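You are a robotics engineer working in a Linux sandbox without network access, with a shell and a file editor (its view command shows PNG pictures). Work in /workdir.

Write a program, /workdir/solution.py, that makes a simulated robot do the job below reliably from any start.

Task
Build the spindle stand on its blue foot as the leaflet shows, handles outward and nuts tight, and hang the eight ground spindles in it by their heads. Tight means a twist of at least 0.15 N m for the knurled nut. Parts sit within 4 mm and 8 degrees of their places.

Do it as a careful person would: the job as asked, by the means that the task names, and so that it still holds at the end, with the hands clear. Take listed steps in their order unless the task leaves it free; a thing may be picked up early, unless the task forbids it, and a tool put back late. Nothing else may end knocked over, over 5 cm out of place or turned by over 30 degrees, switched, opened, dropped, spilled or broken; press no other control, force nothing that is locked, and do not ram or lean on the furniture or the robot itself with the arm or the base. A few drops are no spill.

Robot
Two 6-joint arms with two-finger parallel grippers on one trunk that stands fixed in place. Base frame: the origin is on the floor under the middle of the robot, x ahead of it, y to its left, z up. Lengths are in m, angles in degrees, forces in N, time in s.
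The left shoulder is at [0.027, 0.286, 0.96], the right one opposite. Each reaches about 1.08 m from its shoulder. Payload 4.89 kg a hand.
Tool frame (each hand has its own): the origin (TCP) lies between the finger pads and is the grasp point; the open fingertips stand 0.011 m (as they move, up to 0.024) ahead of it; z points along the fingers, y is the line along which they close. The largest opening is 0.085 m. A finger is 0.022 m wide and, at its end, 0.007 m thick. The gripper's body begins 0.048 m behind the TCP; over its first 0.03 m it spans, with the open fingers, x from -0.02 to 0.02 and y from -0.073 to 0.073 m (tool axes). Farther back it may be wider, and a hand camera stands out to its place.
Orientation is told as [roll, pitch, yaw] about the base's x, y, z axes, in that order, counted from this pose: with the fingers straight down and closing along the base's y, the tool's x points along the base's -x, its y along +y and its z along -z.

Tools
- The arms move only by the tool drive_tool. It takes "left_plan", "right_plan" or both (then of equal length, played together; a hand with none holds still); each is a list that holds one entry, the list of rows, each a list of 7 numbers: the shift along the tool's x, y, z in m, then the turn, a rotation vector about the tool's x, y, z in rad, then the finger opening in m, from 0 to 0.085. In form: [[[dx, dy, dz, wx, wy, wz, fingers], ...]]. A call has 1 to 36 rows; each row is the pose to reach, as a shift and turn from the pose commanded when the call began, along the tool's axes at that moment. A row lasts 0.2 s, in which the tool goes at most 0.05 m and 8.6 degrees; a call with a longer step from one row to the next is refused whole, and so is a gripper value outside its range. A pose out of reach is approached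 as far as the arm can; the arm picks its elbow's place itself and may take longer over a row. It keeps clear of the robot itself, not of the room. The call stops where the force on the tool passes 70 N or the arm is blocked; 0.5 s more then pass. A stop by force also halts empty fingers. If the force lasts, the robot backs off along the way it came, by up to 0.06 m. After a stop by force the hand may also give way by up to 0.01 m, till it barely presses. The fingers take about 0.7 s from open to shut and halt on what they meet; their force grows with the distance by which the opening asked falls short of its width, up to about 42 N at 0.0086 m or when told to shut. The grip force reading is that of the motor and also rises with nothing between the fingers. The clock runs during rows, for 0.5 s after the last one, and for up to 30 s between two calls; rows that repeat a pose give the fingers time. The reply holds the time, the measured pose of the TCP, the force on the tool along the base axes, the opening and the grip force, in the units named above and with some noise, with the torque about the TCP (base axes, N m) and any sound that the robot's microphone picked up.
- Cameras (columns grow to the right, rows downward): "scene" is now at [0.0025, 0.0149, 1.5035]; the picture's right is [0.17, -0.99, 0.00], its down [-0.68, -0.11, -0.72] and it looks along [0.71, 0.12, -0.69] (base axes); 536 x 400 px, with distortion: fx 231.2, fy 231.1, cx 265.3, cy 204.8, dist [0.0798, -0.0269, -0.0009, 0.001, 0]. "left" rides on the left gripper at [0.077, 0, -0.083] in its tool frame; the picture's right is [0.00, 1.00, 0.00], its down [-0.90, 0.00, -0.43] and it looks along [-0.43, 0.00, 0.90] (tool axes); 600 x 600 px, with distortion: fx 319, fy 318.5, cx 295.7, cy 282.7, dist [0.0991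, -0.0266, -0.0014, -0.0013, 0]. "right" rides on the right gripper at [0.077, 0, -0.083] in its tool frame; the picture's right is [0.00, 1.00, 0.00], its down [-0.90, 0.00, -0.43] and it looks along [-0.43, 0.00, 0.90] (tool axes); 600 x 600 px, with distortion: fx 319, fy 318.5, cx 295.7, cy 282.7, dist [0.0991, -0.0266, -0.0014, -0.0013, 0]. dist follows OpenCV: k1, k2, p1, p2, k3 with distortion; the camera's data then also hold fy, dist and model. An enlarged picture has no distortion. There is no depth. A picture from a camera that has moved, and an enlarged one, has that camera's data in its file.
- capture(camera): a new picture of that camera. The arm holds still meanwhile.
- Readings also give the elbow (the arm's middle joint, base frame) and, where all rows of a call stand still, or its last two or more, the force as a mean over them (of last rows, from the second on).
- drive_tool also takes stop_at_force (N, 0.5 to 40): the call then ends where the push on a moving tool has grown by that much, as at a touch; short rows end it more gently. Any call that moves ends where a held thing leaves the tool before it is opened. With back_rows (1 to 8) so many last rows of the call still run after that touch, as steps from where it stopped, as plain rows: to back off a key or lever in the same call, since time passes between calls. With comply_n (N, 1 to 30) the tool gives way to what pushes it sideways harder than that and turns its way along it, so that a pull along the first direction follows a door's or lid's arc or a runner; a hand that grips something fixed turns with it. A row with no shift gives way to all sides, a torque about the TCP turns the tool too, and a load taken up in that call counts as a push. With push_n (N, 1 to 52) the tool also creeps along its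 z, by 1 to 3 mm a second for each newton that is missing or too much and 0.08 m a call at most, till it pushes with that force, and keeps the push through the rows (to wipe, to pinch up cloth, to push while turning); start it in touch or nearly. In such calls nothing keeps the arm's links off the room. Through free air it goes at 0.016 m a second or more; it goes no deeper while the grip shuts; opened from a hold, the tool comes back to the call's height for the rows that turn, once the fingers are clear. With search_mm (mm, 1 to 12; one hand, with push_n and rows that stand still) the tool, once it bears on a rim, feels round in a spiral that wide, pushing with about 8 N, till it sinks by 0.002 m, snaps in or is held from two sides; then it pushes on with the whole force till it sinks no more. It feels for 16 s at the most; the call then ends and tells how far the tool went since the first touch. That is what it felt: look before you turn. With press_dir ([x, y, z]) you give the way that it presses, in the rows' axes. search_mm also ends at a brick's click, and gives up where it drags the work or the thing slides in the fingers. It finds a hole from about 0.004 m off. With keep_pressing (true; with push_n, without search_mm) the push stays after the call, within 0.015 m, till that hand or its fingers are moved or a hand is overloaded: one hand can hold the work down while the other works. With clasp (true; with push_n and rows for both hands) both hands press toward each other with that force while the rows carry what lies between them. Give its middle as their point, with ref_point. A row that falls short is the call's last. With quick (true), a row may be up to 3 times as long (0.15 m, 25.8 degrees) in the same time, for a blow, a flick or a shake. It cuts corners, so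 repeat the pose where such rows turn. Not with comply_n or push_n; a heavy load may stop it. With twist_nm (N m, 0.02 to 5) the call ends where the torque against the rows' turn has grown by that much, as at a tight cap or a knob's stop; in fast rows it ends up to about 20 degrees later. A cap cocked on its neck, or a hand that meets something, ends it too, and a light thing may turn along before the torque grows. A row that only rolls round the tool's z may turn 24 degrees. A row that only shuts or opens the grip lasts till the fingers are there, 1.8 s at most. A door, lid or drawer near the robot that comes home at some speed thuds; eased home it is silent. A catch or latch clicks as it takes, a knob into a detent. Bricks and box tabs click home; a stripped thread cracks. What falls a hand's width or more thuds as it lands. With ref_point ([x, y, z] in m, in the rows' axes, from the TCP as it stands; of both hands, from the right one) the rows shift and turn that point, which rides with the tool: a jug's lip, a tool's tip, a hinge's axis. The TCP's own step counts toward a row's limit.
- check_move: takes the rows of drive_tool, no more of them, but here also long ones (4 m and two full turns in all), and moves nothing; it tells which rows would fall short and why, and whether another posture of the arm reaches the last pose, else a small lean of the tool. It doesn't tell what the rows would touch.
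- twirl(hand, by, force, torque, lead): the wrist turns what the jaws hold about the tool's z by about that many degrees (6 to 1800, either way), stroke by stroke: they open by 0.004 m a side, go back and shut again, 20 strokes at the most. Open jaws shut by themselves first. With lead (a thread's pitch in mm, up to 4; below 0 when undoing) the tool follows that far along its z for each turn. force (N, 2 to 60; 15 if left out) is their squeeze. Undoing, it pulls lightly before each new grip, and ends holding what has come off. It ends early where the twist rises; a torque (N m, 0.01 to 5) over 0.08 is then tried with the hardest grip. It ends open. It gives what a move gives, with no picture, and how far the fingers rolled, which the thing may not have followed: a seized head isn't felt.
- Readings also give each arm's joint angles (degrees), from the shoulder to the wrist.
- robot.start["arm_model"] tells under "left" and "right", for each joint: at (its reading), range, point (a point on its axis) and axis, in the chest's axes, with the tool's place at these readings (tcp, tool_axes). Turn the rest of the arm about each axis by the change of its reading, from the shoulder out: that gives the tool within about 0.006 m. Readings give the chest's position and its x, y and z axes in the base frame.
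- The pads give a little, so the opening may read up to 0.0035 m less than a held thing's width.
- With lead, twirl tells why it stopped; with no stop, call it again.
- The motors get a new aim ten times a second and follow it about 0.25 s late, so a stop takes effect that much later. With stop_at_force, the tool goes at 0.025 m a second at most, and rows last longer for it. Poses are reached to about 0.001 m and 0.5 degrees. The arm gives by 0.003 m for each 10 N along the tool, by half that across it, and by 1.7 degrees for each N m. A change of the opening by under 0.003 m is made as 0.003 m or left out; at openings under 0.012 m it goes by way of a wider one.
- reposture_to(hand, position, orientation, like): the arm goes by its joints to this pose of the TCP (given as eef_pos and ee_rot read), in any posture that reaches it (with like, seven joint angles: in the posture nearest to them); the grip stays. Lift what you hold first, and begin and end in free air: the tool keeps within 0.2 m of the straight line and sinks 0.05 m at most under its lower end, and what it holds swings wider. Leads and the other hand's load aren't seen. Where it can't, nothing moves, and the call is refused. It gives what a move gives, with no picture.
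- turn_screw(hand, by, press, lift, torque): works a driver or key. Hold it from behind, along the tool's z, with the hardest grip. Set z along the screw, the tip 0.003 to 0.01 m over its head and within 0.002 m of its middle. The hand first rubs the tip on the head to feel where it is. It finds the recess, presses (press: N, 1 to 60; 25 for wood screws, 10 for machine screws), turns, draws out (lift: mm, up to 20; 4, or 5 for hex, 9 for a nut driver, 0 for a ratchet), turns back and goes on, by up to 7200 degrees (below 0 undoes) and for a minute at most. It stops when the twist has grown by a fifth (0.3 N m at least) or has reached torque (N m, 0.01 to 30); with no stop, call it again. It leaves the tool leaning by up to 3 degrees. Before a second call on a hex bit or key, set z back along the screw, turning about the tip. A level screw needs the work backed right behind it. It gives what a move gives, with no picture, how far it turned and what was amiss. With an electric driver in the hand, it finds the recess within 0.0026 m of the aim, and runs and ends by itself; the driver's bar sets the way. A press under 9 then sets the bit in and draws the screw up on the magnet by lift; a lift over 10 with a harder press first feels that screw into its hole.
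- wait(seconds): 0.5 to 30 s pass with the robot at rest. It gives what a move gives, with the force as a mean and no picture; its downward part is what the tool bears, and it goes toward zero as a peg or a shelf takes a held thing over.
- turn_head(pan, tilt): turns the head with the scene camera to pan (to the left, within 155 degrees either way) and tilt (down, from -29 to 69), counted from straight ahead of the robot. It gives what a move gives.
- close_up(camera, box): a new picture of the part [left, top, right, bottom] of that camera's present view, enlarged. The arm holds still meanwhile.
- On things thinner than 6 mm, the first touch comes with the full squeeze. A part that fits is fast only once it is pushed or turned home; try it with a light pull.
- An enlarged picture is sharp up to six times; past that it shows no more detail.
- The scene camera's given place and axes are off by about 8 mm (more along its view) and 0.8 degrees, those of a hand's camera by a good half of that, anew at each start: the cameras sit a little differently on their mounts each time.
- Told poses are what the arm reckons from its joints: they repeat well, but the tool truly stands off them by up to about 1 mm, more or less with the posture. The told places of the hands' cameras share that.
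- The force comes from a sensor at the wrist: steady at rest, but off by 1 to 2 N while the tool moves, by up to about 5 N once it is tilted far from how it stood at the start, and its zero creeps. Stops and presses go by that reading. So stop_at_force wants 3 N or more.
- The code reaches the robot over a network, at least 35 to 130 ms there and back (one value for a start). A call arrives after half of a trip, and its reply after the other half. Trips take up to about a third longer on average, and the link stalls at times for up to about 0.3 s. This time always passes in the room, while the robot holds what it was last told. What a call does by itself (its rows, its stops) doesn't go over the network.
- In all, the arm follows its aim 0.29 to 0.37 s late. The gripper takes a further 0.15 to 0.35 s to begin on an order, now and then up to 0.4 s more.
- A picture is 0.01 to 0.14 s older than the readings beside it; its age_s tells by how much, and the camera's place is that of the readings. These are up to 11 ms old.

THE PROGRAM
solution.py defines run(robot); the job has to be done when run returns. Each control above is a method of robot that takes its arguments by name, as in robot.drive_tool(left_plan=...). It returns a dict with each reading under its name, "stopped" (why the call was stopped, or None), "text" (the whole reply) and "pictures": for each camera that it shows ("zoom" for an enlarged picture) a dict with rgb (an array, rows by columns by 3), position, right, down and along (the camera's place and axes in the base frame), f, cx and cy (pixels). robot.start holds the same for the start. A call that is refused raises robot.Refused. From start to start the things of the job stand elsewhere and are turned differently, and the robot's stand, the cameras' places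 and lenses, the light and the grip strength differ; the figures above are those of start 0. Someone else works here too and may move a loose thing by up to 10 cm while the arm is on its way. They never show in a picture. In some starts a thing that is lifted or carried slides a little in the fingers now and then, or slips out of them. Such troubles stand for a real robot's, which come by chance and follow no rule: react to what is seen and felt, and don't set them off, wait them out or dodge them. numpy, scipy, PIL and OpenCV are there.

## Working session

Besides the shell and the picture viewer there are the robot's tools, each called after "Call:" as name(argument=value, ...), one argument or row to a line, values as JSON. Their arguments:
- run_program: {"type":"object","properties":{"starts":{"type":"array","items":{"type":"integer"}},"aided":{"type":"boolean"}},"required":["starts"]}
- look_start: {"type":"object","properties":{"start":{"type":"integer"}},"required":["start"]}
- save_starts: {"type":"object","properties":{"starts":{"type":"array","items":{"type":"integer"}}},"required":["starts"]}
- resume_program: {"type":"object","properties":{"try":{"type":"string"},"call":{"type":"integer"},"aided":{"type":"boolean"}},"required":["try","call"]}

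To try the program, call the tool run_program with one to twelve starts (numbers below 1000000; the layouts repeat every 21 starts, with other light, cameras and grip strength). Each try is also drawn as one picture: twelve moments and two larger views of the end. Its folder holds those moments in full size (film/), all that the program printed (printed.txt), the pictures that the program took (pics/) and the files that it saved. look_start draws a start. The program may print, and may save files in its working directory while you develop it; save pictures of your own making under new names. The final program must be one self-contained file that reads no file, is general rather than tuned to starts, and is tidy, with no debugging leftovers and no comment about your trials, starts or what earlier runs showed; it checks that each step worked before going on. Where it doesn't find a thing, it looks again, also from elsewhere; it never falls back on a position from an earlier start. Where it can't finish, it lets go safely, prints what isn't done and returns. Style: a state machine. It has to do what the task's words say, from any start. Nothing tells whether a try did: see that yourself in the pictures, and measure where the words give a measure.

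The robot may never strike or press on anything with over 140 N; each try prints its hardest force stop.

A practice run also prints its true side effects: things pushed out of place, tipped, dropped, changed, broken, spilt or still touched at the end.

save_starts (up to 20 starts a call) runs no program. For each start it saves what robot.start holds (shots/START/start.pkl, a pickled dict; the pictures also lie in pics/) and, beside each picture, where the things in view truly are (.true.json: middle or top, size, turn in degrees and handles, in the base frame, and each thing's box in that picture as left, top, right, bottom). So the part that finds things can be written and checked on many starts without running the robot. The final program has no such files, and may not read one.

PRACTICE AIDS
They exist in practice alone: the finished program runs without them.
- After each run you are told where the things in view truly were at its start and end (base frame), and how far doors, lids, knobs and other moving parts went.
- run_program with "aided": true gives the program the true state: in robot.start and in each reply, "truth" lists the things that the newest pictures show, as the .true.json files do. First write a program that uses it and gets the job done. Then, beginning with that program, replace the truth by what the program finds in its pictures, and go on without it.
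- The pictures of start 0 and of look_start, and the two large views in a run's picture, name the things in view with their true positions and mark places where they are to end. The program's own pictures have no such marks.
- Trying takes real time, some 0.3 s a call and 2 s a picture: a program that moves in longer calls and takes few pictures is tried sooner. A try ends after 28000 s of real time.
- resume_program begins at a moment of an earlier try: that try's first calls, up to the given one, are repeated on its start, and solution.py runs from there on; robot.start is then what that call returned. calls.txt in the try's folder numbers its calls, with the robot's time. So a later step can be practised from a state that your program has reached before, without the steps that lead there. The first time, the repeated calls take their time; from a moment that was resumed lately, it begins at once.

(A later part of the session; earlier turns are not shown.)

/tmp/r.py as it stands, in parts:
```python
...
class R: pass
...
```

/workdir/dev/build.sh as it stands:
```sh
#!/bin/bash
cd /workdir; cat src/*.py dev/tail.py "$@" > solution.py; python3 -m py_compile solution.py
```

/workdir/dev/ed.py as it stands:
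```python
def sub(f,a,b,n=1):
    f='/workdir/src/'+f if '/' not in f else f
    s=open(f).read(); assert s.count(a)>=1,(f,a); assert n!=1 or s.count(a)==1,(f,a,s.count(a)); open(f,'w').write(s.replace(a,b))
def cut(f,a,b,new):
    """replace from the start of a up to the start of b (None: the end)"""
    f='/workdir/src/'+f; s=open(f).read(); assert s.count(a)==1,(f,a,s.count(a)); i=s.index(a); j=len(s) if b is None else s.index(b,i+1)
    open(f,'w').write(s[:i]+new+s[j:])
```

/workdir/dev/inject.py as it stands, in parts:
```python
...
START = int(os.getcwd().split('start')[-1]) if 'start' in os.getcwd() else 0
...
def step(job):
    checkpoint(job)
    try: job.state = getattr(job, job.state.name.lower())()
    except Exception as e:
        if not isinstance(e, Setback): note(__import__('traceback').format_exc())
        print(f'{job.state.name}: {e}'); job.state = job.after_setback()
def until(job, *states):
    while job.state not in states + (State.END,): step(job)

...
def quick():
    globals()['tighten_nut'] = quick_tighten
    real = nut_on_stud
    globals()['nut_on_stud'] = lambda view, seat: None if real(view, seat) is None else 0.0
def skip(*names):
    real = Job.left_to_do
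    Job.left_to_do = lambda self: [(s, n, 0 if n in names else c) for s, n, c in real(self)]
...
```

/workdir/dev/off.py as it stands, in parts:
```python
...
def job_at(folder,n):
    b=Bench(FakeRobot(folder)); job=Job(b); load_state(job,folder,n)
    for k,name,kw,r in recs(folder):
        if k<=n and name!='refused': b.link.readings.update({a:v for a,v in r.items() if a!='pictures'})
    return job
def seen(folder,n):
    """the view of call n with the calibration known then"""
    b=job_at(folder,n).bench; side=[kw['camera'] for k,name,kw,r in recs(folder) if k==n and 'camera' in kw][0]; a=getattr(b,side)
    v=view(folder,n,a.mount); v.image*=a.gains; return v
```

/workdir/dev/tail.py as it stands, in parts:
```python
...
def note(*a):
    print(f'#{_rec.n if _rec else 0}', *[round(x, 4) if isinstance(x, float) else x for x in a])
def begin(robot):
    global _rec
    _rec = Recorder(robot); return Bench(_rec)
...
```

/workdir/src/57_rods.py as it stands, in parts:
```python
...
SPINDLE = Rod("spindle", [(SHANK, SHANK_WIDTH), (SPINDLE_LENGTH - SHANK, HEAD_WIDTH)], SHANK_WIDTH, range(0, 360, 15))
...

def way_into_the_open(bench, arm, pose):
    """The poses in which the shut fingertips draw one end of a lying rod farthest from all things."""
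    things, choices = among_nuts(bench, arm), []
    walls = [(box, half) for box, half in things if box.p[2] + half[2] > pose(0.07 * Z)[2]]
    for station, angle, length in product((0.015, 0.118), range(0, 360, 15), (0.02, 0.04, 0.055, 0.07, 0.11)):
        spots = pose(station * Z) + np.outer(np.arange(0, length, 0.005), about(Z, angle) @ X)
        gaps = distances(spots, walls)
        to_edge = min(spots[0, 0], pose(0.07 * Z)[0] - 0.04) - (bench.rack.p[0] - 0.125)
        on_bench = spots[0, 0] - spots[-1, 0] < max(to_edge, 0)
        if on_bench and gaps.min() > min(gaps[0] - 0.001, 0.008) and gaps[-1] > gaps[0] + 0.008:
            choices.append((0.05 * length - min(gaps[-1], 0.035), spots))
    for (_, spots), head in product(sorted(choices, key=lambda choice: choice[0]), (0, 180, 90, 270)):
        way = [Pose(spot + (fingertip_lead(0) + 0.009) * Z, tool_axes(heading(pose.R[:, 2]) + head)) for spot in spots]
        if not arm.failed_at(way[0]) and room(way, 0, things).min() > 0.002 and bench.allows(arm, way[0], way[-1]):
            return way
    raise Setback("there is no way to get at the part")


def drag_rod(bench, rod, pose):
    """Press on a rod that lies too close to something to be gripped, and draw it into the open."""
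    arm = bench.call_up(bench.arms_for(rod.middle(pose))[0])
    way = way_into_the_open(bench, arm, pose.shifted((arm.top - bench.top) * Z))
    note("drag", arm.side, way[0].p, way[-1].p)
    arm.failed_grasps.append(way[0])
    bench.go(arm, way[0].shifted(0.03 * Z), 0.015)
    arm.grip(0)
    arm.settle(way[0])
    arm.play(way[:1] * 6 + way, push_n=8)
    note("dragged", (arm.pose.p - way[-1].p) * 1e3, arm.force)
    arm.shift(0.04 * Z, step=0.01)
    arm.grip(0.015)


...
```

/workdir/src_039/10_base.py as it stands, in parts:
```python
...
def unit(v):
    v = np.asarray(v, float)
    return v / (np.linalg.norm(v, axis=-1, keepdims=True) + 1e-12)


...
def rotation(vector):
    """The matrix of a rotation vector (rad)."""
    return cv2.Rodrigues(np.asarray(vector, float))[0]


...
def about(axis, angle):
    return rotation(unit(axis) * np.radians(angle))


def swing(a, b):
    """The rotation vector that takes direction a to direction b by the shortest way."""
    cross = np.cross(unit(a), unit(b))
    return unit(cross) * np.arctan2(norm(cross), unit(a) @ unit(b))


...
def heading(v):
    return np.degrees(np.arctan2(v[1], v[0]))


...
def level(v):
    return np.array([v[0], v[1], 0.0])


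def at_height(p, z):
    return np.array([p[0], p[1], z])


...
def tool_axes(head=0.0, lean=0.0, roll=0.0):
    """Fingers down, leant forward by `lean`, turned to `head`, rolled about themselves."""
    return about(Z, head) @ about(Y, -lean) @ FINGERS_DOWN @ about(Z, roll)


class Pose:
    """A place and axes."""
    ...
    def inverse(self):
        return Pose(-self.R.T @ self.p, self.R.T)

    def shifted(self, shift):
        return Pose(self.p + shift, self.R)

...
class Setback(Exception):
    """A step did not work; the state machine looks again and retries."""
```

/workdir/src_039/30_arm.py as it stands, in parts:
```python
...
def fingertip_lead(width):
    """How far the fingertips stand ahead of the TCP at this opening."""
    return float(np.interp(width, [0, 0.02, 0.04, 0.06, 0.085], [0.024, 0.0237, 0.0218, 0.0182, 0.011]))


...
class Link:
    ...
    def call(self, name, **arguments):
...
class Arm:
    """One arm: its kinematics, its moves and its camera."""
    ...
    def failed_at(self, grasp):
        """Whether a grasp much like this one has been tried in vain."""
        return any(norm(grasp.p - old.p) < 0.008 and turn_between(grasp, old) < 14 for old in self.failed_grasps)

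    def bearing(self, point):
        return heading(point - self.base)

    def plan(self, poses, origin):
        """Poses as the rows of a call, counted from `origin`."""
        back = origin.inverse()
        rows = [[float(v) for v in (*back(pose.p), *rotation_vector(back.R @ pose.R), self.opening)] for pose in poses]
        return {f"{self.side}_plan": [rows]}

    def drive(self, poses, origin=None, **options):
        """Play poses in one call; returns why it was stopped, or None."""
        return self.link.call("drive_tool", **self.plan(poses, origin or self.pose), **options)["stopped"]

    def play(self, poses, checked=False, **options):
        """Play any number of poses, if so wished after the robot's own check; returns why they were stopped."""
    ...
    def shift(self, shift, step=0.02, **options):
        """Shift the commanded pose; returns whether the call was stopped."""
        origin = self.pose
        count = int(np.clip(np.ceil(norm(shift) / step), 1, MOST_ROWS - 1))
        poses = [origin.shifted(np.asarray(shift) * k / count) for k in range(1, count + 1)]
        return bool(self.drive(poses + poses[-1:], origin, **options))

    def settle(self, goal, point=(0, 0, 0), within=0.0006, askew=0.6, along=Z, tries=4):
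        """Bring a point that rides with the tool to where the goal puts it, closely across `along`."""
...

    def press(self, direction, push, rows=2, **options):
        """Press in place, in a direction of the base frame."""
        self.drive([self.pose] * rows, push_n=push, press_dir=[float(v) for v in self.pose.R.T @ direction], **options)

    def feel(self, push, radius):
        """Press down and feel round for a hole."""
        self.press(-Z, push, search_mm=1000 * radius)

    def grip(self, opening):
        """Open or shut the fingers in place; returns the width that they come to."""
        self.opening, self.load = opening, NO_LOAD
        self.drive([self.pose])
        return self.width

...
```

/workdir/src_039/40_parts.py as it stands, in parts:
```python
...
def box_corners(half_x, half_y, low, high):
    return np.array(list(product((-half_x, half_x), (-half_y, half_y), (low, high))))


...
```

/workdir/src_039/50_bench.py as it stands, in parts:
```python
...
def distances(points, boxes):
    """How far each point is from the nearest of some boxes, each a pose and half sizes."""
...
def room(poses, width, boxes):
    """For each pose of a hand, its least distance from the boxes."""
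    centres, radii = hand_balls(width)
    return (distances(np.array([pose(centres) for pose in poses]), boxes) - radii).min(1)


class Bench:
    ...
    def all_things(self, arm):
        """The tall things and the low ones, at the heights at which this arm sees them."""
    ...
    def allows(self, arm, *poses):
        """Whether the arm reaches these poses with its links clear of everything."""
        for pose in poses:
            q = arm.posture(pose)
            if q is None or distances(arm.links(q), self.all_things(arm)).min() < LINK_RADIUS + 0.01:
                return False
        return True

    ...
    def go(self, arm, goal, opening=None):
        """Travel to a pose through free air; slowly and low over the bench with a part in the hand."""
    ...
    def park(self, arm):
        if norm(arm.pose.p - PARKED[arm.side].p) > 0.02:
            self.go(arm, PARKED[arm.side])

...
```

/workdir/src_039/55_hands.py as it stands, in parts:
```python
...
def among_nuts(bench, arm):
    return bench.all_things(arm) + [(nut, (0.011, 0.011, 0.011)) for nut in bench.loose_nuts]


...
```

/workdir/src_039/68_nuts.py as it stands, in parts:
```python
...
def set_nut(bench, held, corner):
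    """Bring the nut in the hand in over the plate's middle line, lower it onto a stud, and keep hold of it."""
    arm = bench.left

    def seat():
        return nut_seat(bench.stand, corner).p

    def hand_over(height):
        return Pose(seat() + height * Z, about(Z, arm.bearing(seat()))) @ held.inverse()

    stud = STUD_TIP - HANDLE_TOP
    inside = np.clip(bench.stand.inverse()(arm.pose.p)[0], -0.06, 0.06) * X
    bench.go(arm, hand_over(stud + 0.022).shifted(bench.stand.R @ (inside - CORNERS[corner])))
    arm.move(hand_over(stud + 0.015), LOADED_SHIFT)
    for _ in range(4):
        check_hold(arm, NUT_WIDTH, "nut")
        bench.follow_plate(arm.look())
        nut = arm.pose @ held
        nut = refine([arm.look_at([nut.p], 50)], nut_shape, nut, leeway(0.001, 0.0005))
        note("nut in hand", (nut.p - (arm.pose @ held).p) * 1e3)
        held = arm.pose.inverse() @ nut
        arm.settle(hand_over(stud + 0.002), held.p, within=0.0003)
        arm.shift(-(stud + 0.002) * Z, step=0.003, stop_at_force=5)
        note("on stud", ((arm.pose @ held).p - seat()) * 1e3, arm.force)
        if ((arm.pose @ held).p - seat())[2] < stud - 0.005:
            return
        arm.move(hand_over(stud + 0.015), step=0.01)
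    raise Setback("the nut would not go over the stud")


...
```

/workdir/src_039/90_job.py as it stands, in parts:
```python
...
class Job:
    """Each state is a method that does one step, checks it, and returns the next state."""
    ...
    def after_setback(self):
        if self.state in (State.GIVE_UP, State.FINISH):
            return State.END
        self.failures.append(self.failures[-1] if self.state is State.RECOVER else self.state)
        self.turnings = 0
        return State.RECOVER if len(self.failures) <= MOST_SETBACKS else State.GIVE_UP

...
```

View /workdir/pics/m.png

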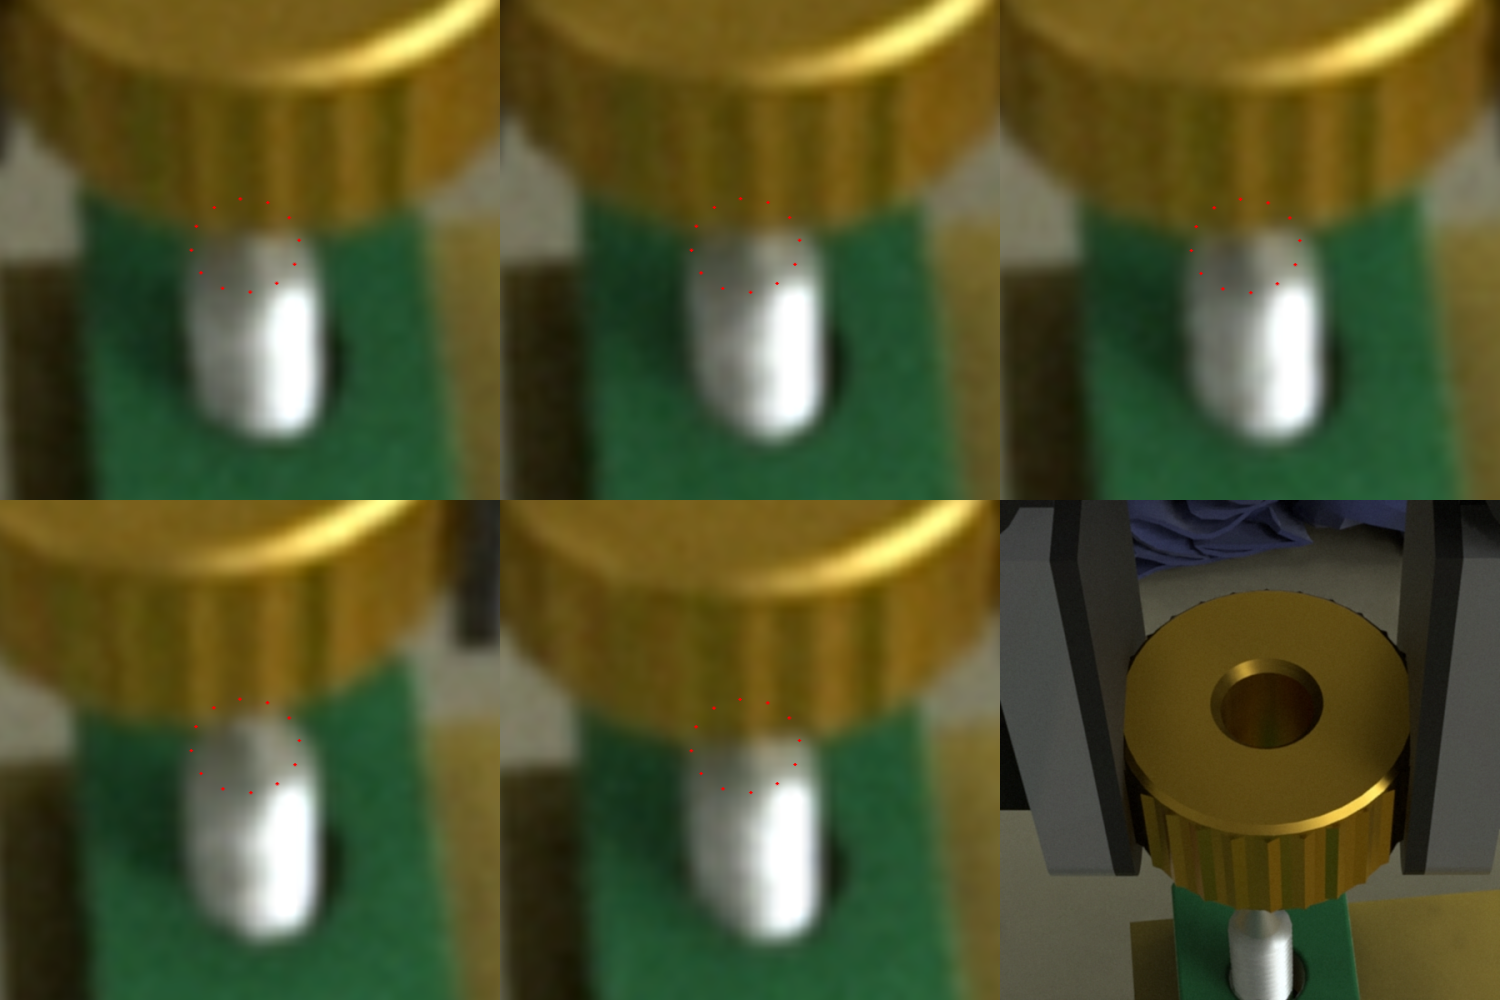

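```bash
cd /workdir && python3 - <<'E'
exec(open('dev/ed.py').read())
sub('src/57_rods.py','''    for (_, spots), head in product(sorted(choices, key=lambda choice: choice[0]), (0, 180, 90, 270)):
        way = [Pose(spot + (fingertip_lead(0) + 0.009) * Z, tool_axes(heading(pose.R[:, 2]) + head)) for spot in spots]
        if not''','''    across, tips = unit(np.cross(pose.R[:, 2], Z)), box_corners(0.011, 0.007, fingertip_lead(0), fingertip_lead(0))
    for lean, (_, spots), head in product((0, 20, -20, 35, -35), sorted(choices, key=lambda choice: choice[0]), (0, 180, 90, 270)):
        axes = about(across, lean) @ tool_axes(heading(pose.R[:, 2]) + head)
        edge = min(tips @ axes.T, key=lambda corner: corner[2]) if lean else axes @ tips.mean(0)
        way = [Pose(spot + 0.009 * Z - edge + (edge @ across) * across, axes) for spot in spots]
        if not''')
sub('src/57_rods.py','''    arm.play(way[:1] * 6 + way, push_n=8)
''','''    arm.play(way[:1] * 6 + way, push_n=8, press_dir=arm.in_tool(-Z))
''')
sub('src/30_arm.py','''    def press(self, direction, push, rows=2, **options):
        """Press in place, in a direction of the base frame."""
        self.drive([self.pose] * rows, push_n=push, press_dir=[float(v) for v in self.pose.R.T @ direction], **options)
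''','''    def in_tool(self, direction):
        return [float(v) for v in self.pose.R.T @ direction]

    def press(self, direction, push, rows=2, **options):
        """Press in place, in a direction of the base frame."""
        self.drive([self.pose] * rows, push_n=push, press_dir=self.in_tool(direction), **options)
''')
sub('src/68_nuts.py','''        if ((arm.pose @ held).p - seat())[2] < stud - 0.005:
            return
''','''        if not threaded():
            arm.feel(5, 0.002)
            note("felt", ((arm.pose @ held).p - seat()) * 1e3, arm.force)
        if threaded():
            return
''')
sub('src/68_nuts.py','''        return Pose(seat() + height * Z, about(Z, arm.bearing(seat()))) @ held.inverse()

''','''        return Pose(seat() + height * Z, about(Z, arm.bearing(seat()))) @ held.inverse()

    def threaded():
        return ((arm.pose @ held).p - seat())[2] < stud - 0.005

''')
E
grep -n "def box_corners" -A4 src/*.py; cat > /tmp/a.py <<'E'
exec(open('dev/off.py').read())
f='039_start143'
job=job_at(f,958); b=job.bench
print=_b.print
for mid,ax in (([0.6606,-0.0187,0.7446],[0.9797,0.2002,0.0008]),([0.6612,-0.0204,0.747],[0.9857,0.1613,0.049]),([0.6906,-0.0157,0.7446],[0.9897,0.1002,0.0008]),([0.6906,-0.0157,0.7446],[-0.9897,-0.1002,0.0008]),([0.72,-0.0137,0.7446],[0.9897,0.1002,0.0008])):
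    along=unit(np.array(ax)); aside=unit(np.cross(Z,along))
    pose=Pose(np.array(mid)-SPINDLE.length/2*along,np.column_stack([np.cross(aside,along),aside,along]))
    for arm in (b.right,b.left):
        t=time.process_time()
        try:
            w=way_into_the_open(b,arm,pose); print(arm.side,w[0].p,w[-1].p,w[0].R[:,0],w[0].R[:,2],time.process_time()-t)
        except Setback as e: print(arm.side,e,time.process_time()-t)
E
python3 /tmp/a.py; cat dev/inject.py dev/x3.py dev/r.py
```

```text
src/40_parts.py:135:def box_corners(half_x, half_y, low, high):
src/40_parts.py-136-    return np.array(list(product((-half_x, half_x), (-half_y, half_y), (low, high))))
src/40_parts.py-137-
src/40_parts.py-138-
src/40_parts.py-139-def find_flat(views, test, boxes, centre, half, cell, yaws, rim):
right [ 0.6088 -0.0293  0.7799] [ 0.5785 -0.0118  0.7799] [-0.9207 -0.1881 -0.342 ] [ 0.3351  0.0685 -0.9397] 0.45487347499999997
left [ 0.6088 -0.0293  0.7799] [ 0.5785 -0.0118  0.7799] [-0.9207 -0.1881 -0.342 ] [ 0.3351  0.0685 -0.9397] 0.4341458469999999
right [ 0.6091 -0.0289  0.7796] [ 0.5788 -0.0114  0.7796] [-0.9274 -0.1518 -0.342 ] [ 0.3375  0.0552 -0.9397] 0.36338853999999987
left [ 0.6091 -0.0289  0.7796] [ 0.5788 -0.0114  0.7796] [-0.9274 -0.1518 -0.342 ] [ 0.3375  0.0552 -0.9397] 0.3609738389999999
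right [ 0.6311 -0.0217  0.7795] [ 0.5611 -0.0217  0.7795] [-0.815  -0.0825 -0.5736] [ 0.5707  0.0578 -0.8192] 0.5260674320000001
left [ 0.6311 -0.0217  0.7795] [ 0.5611 -0.0217  0.7795] [-0.815  -0.0825 -0.5736] [ 0.5707  0.0578 -0.8192] 0.502788293
right there is no way to get at the part 0.7596732319999999
left there is no way to get at the part 0.7894968530000002
right there is no way to get at the part 1.7361747770000004
left there is no way to get at the part 1.7673520900000002
# ---- injected drops (development only)
START = int(os.getcwd().split('start')[-1]) if 'start' in os.getcwd() else 0
INJ = dict(side=None, rows=0)
_drive = Arm.drive
def inj_drive(self, poses, origin=None, **options):
    moving = any(norm(p.p - self.pose.p) > 0.002 for p in poses)
    if INJ['side'] == self.side and self.opening == 0 and self.width > 0.004 and moving:
        if INJ['rows'] < len(poses) or 'stop_at_force' in options:
            k = min(INJ['rows'], len(poses) - 1) if 'stop_at_force' not in options else 0
            INJ['side'] = None
            use = poses[:k + 2] if 'stop_at_force' not in options else [self.pose] * 2
            use = use + use[-1:] * 2
            plan = self.plan(use, origin or self.pose)
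            for row in plan[self.side + '_plan'][0][k:]: row[6] = min(self.width + 0.022, 0.085)
            self.link.call('drive_tool', **plan)
            note('INJECTED', self.side, self.pose.p)
            self.opening = min(self.width, 0.085)
            self.link.call('wait', seconds=1.5)
            self.load = NO_LOAD
            raise Setback('injected drop')
        INJ['rows'] -= len(poses)
    return _drive(self, poses, origin, **options)
Arm.drive = inj_drive
def step(job):
    checkpoint(job)
    try: job.state = getattr(job, job.state.name.lower())()
    except Exception as e:
        if not isinstance(e, Setback): note(__import__('traceback').format_exc())
        print(f'{job.state.name}: {e}'); job.state = job.after_setback()
def until(job, *states):
    while job.state not in states + (State.END,): step(job)

def quick_tighten(bench, corner):
    arm = bench.left
    bench.link.call("twirl", hand="left", by=200, force=15, torque=TIGHT, lead=1)
    arm.opening = arm.width
    arm.shift(0.04 * Z)
def quick():
    globals()['tighten_nut'] = quick_tighten
    real = nut_on_stud
    globals()['nut_on_stud'] = lambda view, seat: None if real(view, seat) is None else 0.0
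def skip(*names):
    real = Job.left_to_do
    Job.left_to_do = lambda self: [(s, n, 0 if n in names else c) for s, n, c in real(self)]
def campaign(job, sched, most=1500):
    """sched: state -> list of None or (side, lo, hi), used up one per visit"""
    rng = np.random.default_rng(START); n0 = _rec.n
    while job.state is not State.END and _rec.n - n0 < most:
        todo = sched.get(job.state)
        if todo and INJ['side'] is None:
            t = todo.pop(0)
            if t: INJ.update(side=t[0], rows=int(rng.integers(t[1], t[2]))); note('ARMED', INJ)
        was = job.state; step(job)
        if job.state is State.RECOVER or was in (State.SEAT_LEG, State.SEAT_PLATE, State.SEAT_HANDLE, State.SET_NUT, State.PASS_SPINDLE, State.HANG_SPINDLE): INJ['side'] = None
    b = job.bench
    _b.print('RESULT', b.legs_in, b.plate_on, b.handles_on, b.nuts_on, b.spindles_in)
def run(robot):
    job = Job(begin(robot)); S = State; L = 'left'; R = 'right'
    group = 'ABC'[START % 3]
    if group == 'A':
        skip('nut', 'spindle')
        campaign(job, {S.FETCH_LEG: [None, (L, 2, 24), None, None, (L, 8, 24)] if START % 2 else [(L, 8, 24), None, None, None, (L, 2, 24)], S.FETCH_PLATE: [(L, 12, 24)], S.FETCH_HANDLE: [(L, 5, 24)]}, 900)
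    elif group == 'B':
        skip('spindle'); quick()
        campaign(job, {S.FETCH_PLATE: [(L, 18, 36)], S.FETCH_HANDLE: [None, (L, 5, 24)], S.SET_NUT: [(L, 9, 18), None, (L, 7, 16), None, (L, 4, 12)]}, 900)
    else:
        skip('nut')
        campaign(job, {S.FETCH_SPINDLE: [(R, 2, 18), None, None, None, None, (R, 5, 18)], S.HANG_SPINDLE: [None, (L, 2, 18), None, None, None, (L, 6, 20)]}, 900)
def run(robot):
    S = State
    n = {112: 779, 115: 810, 116: 901, 121: 653, 122: 647}[START]
    job = resume_job(robot, f'035_start{START}', n); quick(); skip('spindle')
    globals()['MOST_SETBACKS'] = 2
    until(job, S.SET_NUT, S.GIVE_UP)
    _b.print('RESULT', job.state)
```

```bash
cd /workdir && python3 - <<'E'
exec(open('dev/ed.py').read())
cut('57_rods.py','def way_into_the_open','def drag_rod','''def ways_into_the_open(bench, things, pose):
    """Straight runs of points along which one end of a lying rod gets clear of all things, the best first."""
    walls, choices = [(box, half) for box, half in things if box.p[2] + half[2] > pose(0.07 * Z)[2]], []
    for station, angle, length in product((0.015, 0.118, 0.13), range(0, 360, 15), (0.02, 0.04, 0.055, 0.07, 0.11, 0.14)):
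        spots = pose(station * Z) + np.outer(np.arange(0, length, 0.005), about(Z, angle) @ X)
        gaps = distances(spots, walls)
        to_edge = min(spots[0, 0], pose(0.07 * Z)[0] - 0.04) - (bench.rack.p[0] - 0.125)
        on_bench = spots[0, 0] - spots[-1, 0] < max(to_edge, 0)
        if on_bench and gaps.min() > min(gaps[0] - 0.001, 0.008) and gaps[-1] > gaps[0] + 0.008:
            choices.append((0.05 * length - min(gaps[-1], 0.035), spots))
    return [spots for _, spots in sorted(choices, key=lambda choice: choice[0])[:40]]


def plan_drag(bench, arm, pose):
    """The poses in which the shut fingertips draw a lying rod into the open, leaning no more than is needed."""
    things, along = among_nuts(bench, arm), unit(level(pose.R[:, 2]))
    tips, ways = box_corners(0.011, 0.007, fingertip_lead(0), fingertip_lead(0)), ways_into_the_open(bench, things, pose)
    leans = sorted(product((0, 20, -20, 35, -35, 50, -50), (0, 25, -25)), key=lambda lean: abs(lean[0]) + 1.5 * abs(lean[1]))
    for (lengthwise, sideways), spots, head in product(leans, ways, (0, 180, 90, 270)):
        toward = about(along, sideways) @ -Z
        axes = about(along, sideways) @ about(np.cross(along, Z), lengthwise) @ tool_axes(heading(along) + head)
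        ahead = tips @ axes.T @ toward
        edge = axes @ tips[ahead > ahead.max() - 0.001].mean(0)
        way = [Pose(spot - 0.009 * toward - edge, axes) for spot in spots]
        if (not arm.failed_at(way[0]) and all(room(poses, 0, things).min() > 0.002 for poses in (way[:1], way))
                and bench.allows(arm, way[0], way[-1])):
            return way
    raise Setback("there is no way to get at the part")


''')
sub('src/57_rods.py','way = way_into_the_open(bench, arm,','way = plan_drag(bench, arm,')
sub('src/57_rods.py','''    bench.go(arm, way[0].shifted(0.03 * Z), 0.015)
    arm.grip(0)
    arm.settle(way[0])
''','''    bench.go(arm, way[0].shifted(-0.03 * way[0].R[:, 2]), 0.015)
    arm.grip(0)
    arm.settle(way[0])
''')
sub('src/57_rods.py','''    arm.shift(0.04 * Z, step=0.01)
    arm.grip(0.015)
''','''    arm.shift(-0.04 * way[0].R[:, 2], step=0.01)
    arm.grip(0.015)
''')
E
sed -i 's/way_into_the_open/plan_drag/' /tmp/a.py; python3 /tmp/a.py; sed -n '/^def drag_rod/,/^def move_rod/p' src/57_rods.py
```

```text
right [ 0.6088 -0.0293  0.7799] [ 0.5785 -0.0118  0.7799] [-0.9207 -0.1881 -0.342 ] [ 0.3351  0.0685 -0.9397] 0.3877595989999999
left [ 0.6088 -0.0293  0.7799] [ 0.5785 -0.0118  0.7799] [-0.9207 -0.1881 -0.342 ] [ 0.3351  0.0685 -0.9397] 0.3824573469999999
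right [ 0.6091 -0.0289  0.7796] [ 0.5788 -0.0114  0.7796] [-0.9274 -0.1518 -0.342 ] [ 0.3375  0.0552 -0.9397] 0.329228957
left [ 0.6091 -0.0289  0.7796] [ 0.5788 -0.0114  0.7796] [-0.9274 -0.1518 -0.342 ] [ 0.3375  0.0552 -0.9397] 0.32855495600000006
right [ 0.6311 -0.0217  0.7795] [ 0.5611 -0.0217  0.7795] [-0.815  -0.0825 -0.5736] [ 0.5707  0.0578 -0.8192] 0.4863493769999998
left [ 0.6311 -0.0217  0.7795] [ 0.5611 -0.0217  0.7795] [-0.815  -0.0825 -0.5736] [ 0.5707  0.0578 -0.8192] 0.49547483099999967
right [ 0.6262 -0.0222  0.7796] [ 0.5586 -0.0041  0.7796] [-0.815  -0.0825 -0.5736] [ 0.5707  0.0578 -0.8192] 0.4715122220000003
left [ 0.6262 -0.0222  0.7796] [ 0.5562 -0.0222  0.7796] [0.815  0.0825 0.5736] [ 0.5707  0.0578 -0.8192] 0.5310579529999999
right [ 0.7776 -0.0079  0.78  ] [ 0.767  -0.0185  0.78  ] [ 0.9349  0.0947 -0.342 ] [-0.3403 -0.0345 -0.9397] 1.146940131
left [ 0.7776 -0.0079  0.78  ] [ 0.767  -0.0185  0.78  ] [ 0.9349  0.0947 -0.342 ] [-0.3403 -0.0345 -0.9397] 1.0138814100000006
def drag_rod(bench, rod, pose):
    """Press on a rod that lies too close to something to be gripped, and draw it into the open."""
    arm = bench.call_up(bench.arms_for(rod.middle(pose))[0])
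    way = plan_drag(bench, arm, pose.shifted((arm.top - bench.top) * Z))
    note("drag", arm.side, way[0].p, way[-1].p)
    arm.failed_grasps.append(way[0])
    bench.go(arm, way[0].shifted(-0.03 * way[0].R[:, 2]), 0.015)
    arm.grip(0)
    arm.settle(way[0])
    arm.play(way[:1] * 6 + way, push_n=8, press_dir=arm.in_tool(-Z))
    note("dragged", (arm.pose.p - way[-1].p) * 1e3, arm.force)
    arm.shift(-0.04 * way[0].R[:, 2], step=0.01)
    arm.grip(0.015)


def move_rod(bench, rod, pose):
```

```bash
cd /workdir && python3 - <<'E'
exec(open('dev/ed.py').read())
sub('src/57_rods.py','''    """Straight runs of points along which one end of a lying rod gets clear of all things, the best first."""''','''    """The best straight runs of points along which one end of a lying rod gets clear of things, each with a cost."""''')
sub('src/57_rods.py','''    return [spots for _, spots in sorted(choices, key=lambda choice: choice[0])[:40]]
''','''    return sorted(choices, key=lambda choice: choice[0])[:60]
''')
sub('src/57_rods.py','''    leans = sorted(product((0, 20, -20, 35, -35, 50, -50), (0, 25, -25)), key=lambda lean: abs(lean[0]) + 1.5 * abs(lean[1]))
    for (lengthwise, sideways), spots, head in product(leans, ways, (0, 180, 90, 270)):
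''','''    plans = [(cost + 1e-4 * abs(lengthwise) + 2e-4 * abs(sideways), spots, lengthwise, sideways)
             for (cost, spots), lengthwise, sideways in product(ways, (0, 20, -20, 35, -35, 50, -50), (0, 25, -25))]
    for (_, spots, lengthwise, sideways), head in product(sorted(plans, key=lambda plan: plan[0]), (0, 180, 90, 270)):
''')
sub('src/57_rods.py','''draw a lying rod into the open, leaning no more than is needed."""''','''draw a lying rod into the open, leaning where they lack room."""''')
E
python3 /tmp/a.py
```

```text
right [ 0.6088 -0.0293  0.7799] [ 0.5785 -0.0118  0.7799] [-0.9207 -0.1881 -0.342 ] [ 0.3351  0.0685 -0.9397] 0.23243925999999993
left [ 0.6088 -0.0293  0.7799] [ 0.5785 -0.0118  0.7799] [-0.9207 -0.1881 -0.342 ] [ 0.3351  0.0685 -0.9397] 0.23779623100000002
right [ 0.6091 -0.0289  0.7796] [ 0.5788 -0.0114  0.7796] [-0.9274 -0.1518 -0.342 ] [ 0.3375  0.0552 -0.9397] 0.234876101
left [ 0.6091 -0.0289  0.7796] [ 0.5788 -0.0114  0.7796] [-0.9274 -0.1518 -0.342 ] [ 0.3375  0.0552 -0.9397] 0.23772711099999988
right [ 0.7517 -0.0235  0.7746] [ 0.8193 -0.0054  0.7746] [-0.9949 -0.1007  0.    ] [-0.0426  0.4205 -0.9063] 0.24991711700000008
left [ 0.6311 -0.0217  0.7795] [ 0.5611 -0.0217  0.7795] [-0.815  -0.0825 -0.5736] [ 0.5707  0.0578 -0.8192] 0.4281709149999997
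right [ 0.6262 -0.0222  0.7796] [ 0.5586 -0.0041  0.7796] [-0.815  -0.0825 -0.5736] [ 0.5707  0.0578 -0.8192] 0.24553579400000025
left [ 0.6323 -0.0356  0.7746] [ 0.5647 -0.0175  0.7746] [0.9949 0.1007 0.    ] [-0.0426  0.4205 -0.9063] 0.30151081599999996
right [ 0.7811 -0.0215  0.7746] [ 0.8149 -0.0125  0.7746] [-0.9949 -0.1007  0.    ] [-0.0426  0.4205 -0.9063] 0.5755724710000001
left [ 0.7811 -0.0215  0.7746] [0.8161 0.0391 0.7746] [ 0.0913 -0.9017 -0.4226] [-0.0426  0.4205 -0.9063] 1.4762708780000002
```

```bash
cd /workdir && cat > dev/x5.py <<'E'
def drop_in_gap(job, rng):
    b = job.bench; arm = b.right; held = job.held
    for _ in range(300):
        way = rng.choice([-1, 1]); axis = b.stand.R @ about(Z, rng.uniform(-6, 6)) @ np.array([0, way, 0.])
        mid = at_height(b.stand([0.125 + rng.uniform(0.008, 0.018), rng.uniform(-0.06, 0.05), 0]), arm.top + rng.uniform(0.025, 0.05))
        R = about(axis, rng.uniform(0, 360)) @ rotation(swing(Z, axis))
        hand = Pose(mid - 0.07 * axis, R) @ held.inverse()
        if hand.R[2, 2] < -0.5 and room([hand, hand.shifted(0.05 * Z)], 0.025, b.all_things(arm)).min() > 0.005 and b.allows(arm, hand, hand.shifted(0.08 * Z)):
            break
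    else:
        note('NO DROP POSE'); return False
    b.park(b.left)
    b.go(arm, hand.shifted(0.05 * Z)); arm.shift(-0.05 * Z, stop_at_force=6)
    arm.grip(0.025); arm.link.call('wait', seconds=1.5); arm.shift(0.05 * Z)
    note('INJECTED gap', mid, axis, 'gap', b.rack.inverse()(b.stand([0.125, 0, 0]))[1] - 0.135)
    return True
def run(robot):
    job = Job(begin(robot)); S = State; rng = np.random.default_rng(START); b = job.bench
    if START >= 1000:
        skip('spindle'); quick()
        settle = Arm.settle; seen = set()
        def off(self, goal, point=(0, 0, 0), within=0.0006, **k):
            key = len(b.nuts_on)
            if job.state is S.SET_NUT and within == 0.0003 and key not in seen:
                seen.add(key); d = about(Z, rng.uniform(0, 360)) @ X * rng.uniform(0.001, 0.0025); note('OFFSET', d * 1e3); goal = goal.shifted(d)
            return settle(self, goal, point, within, **k)
        Arm.settle = off
        until(job, S.INSPECT, S.GIVE_UP)
    else:
        skip('nut'); drops = 0
        while job.state not in (S.END, S.GIVE_UP) and len(b.spindles_in) < 4:
            if job.state is S.PASS_SPINDLE and drops <= len(b.spindles_in) and drops < 4 and len(b.racked_spindles) + len(b.spindles_in) == 7:
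                drops = len(b.spindles_in) + 1
                try: done = drop_in_gap(job, rng)
                except Setback as e: note('inject failed', e); done = True
                if done: job.state = job.after_setback(); continue
            step(job)
    _b.print('RESULT', job.state, b.nuts_on, b.spindles_in, b.racked_spindles)
E
dev/build.sh dev/inject.py dev/x5.py; python3 - <<'E'
import glob,re
for d in sorted(glob.glob('/workdir/runs/03[09]_start*')):
    t=open(d+'/log.txt').read()
    r=re.findall(r'rack \[ *([-\d.]+) +([-\d.]+)',t)[0]; s=re.findall(r'stand by yellow [\d.]+ \[ *([-\d.]+) +([-\d.]+)',t)[-1]
    n=int(d.split('start')[1]); print(n,n%21,r,s,'gap',round(float(s[1])-float(r[1])-0.26,3))
E
```

```text
100 16 ('0.7791', '-0.1317') ('0.7413', '0.1792') gap 0.051
101 17 ('0.6637', '-0.1906') ('0.6639', '0.126') gap 0.057
102 18 ('0.7641', '-0.1603') ('0.7416', '0.1341') gap 0.034
103 19 ('0.7999', '-0.1413') ('0.7366', '0.1933') gap 0.075
104 20 ('0.7243', '-0.1836') ('0.723', '0.1399') gap 0.064
105 0 ('0.7702', '-0.1881') ('0.7429', '0.1246') gap 0.053
106 1 ('0.7191', '-0.1815') ('0.7235', '0.1233') gap 0.045
107 2 ('0.7899', '-0.1424') ('0.7411', '0.1623') gap 0.045
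108 3 ('0.7157', '-0.1299') ('0.7087', '0.1666') gap 0.036
109 4 ('0.7618', '-0.1372') ('0.7464', '0.197') gap 0.074
110 5 ('0.7682', '-0.0776') ('0.7425', '0.2193') gap 0.037
111 6 ('0.697', '-0.0837') ('0.6993', '0.1866') gap 0.01
127 1 ('0.7114', '-0.1807') ('0.7084', '0.1219') gap 0.043
131 5 ('0.7665', '-0.08') ('0.7484', '0.2253') gap 0.045
132 6 ('0.701', '-0.0824') ('0.7012', '0.1848') gap 0.007
134 8 ('0.7665', '-0.084') ('0.7476', '0.2339') gap 0.058
136 10 ('0.6449', '-0.1826') ('0.6589', '0.1375') gap 0.06
137 11 ('0.7668', '-0.0215') ('0.7681', '0.2765') gap 0.038
138 12 ('0.6639', '-0.188') ('0.6603', '0.1325') gap 0.06
139 13 ('0.7679', '-0.0779') ('0.7608', '0.2451') gap 0.063
140 14 ('0.6966', '-0.071') ('0.7533', '0.2418') gap 0.053
141 15 ('0.7209', '-0.0395') ('0.7535', '0.2712') gap 0.051
143 17 ('0.674', '-0.1835') ('0.684', '0.1225') gap 0.046
144 18 ('0.7602', '-0.1599') ('0.7435', '0.1307') gap 0.031
```

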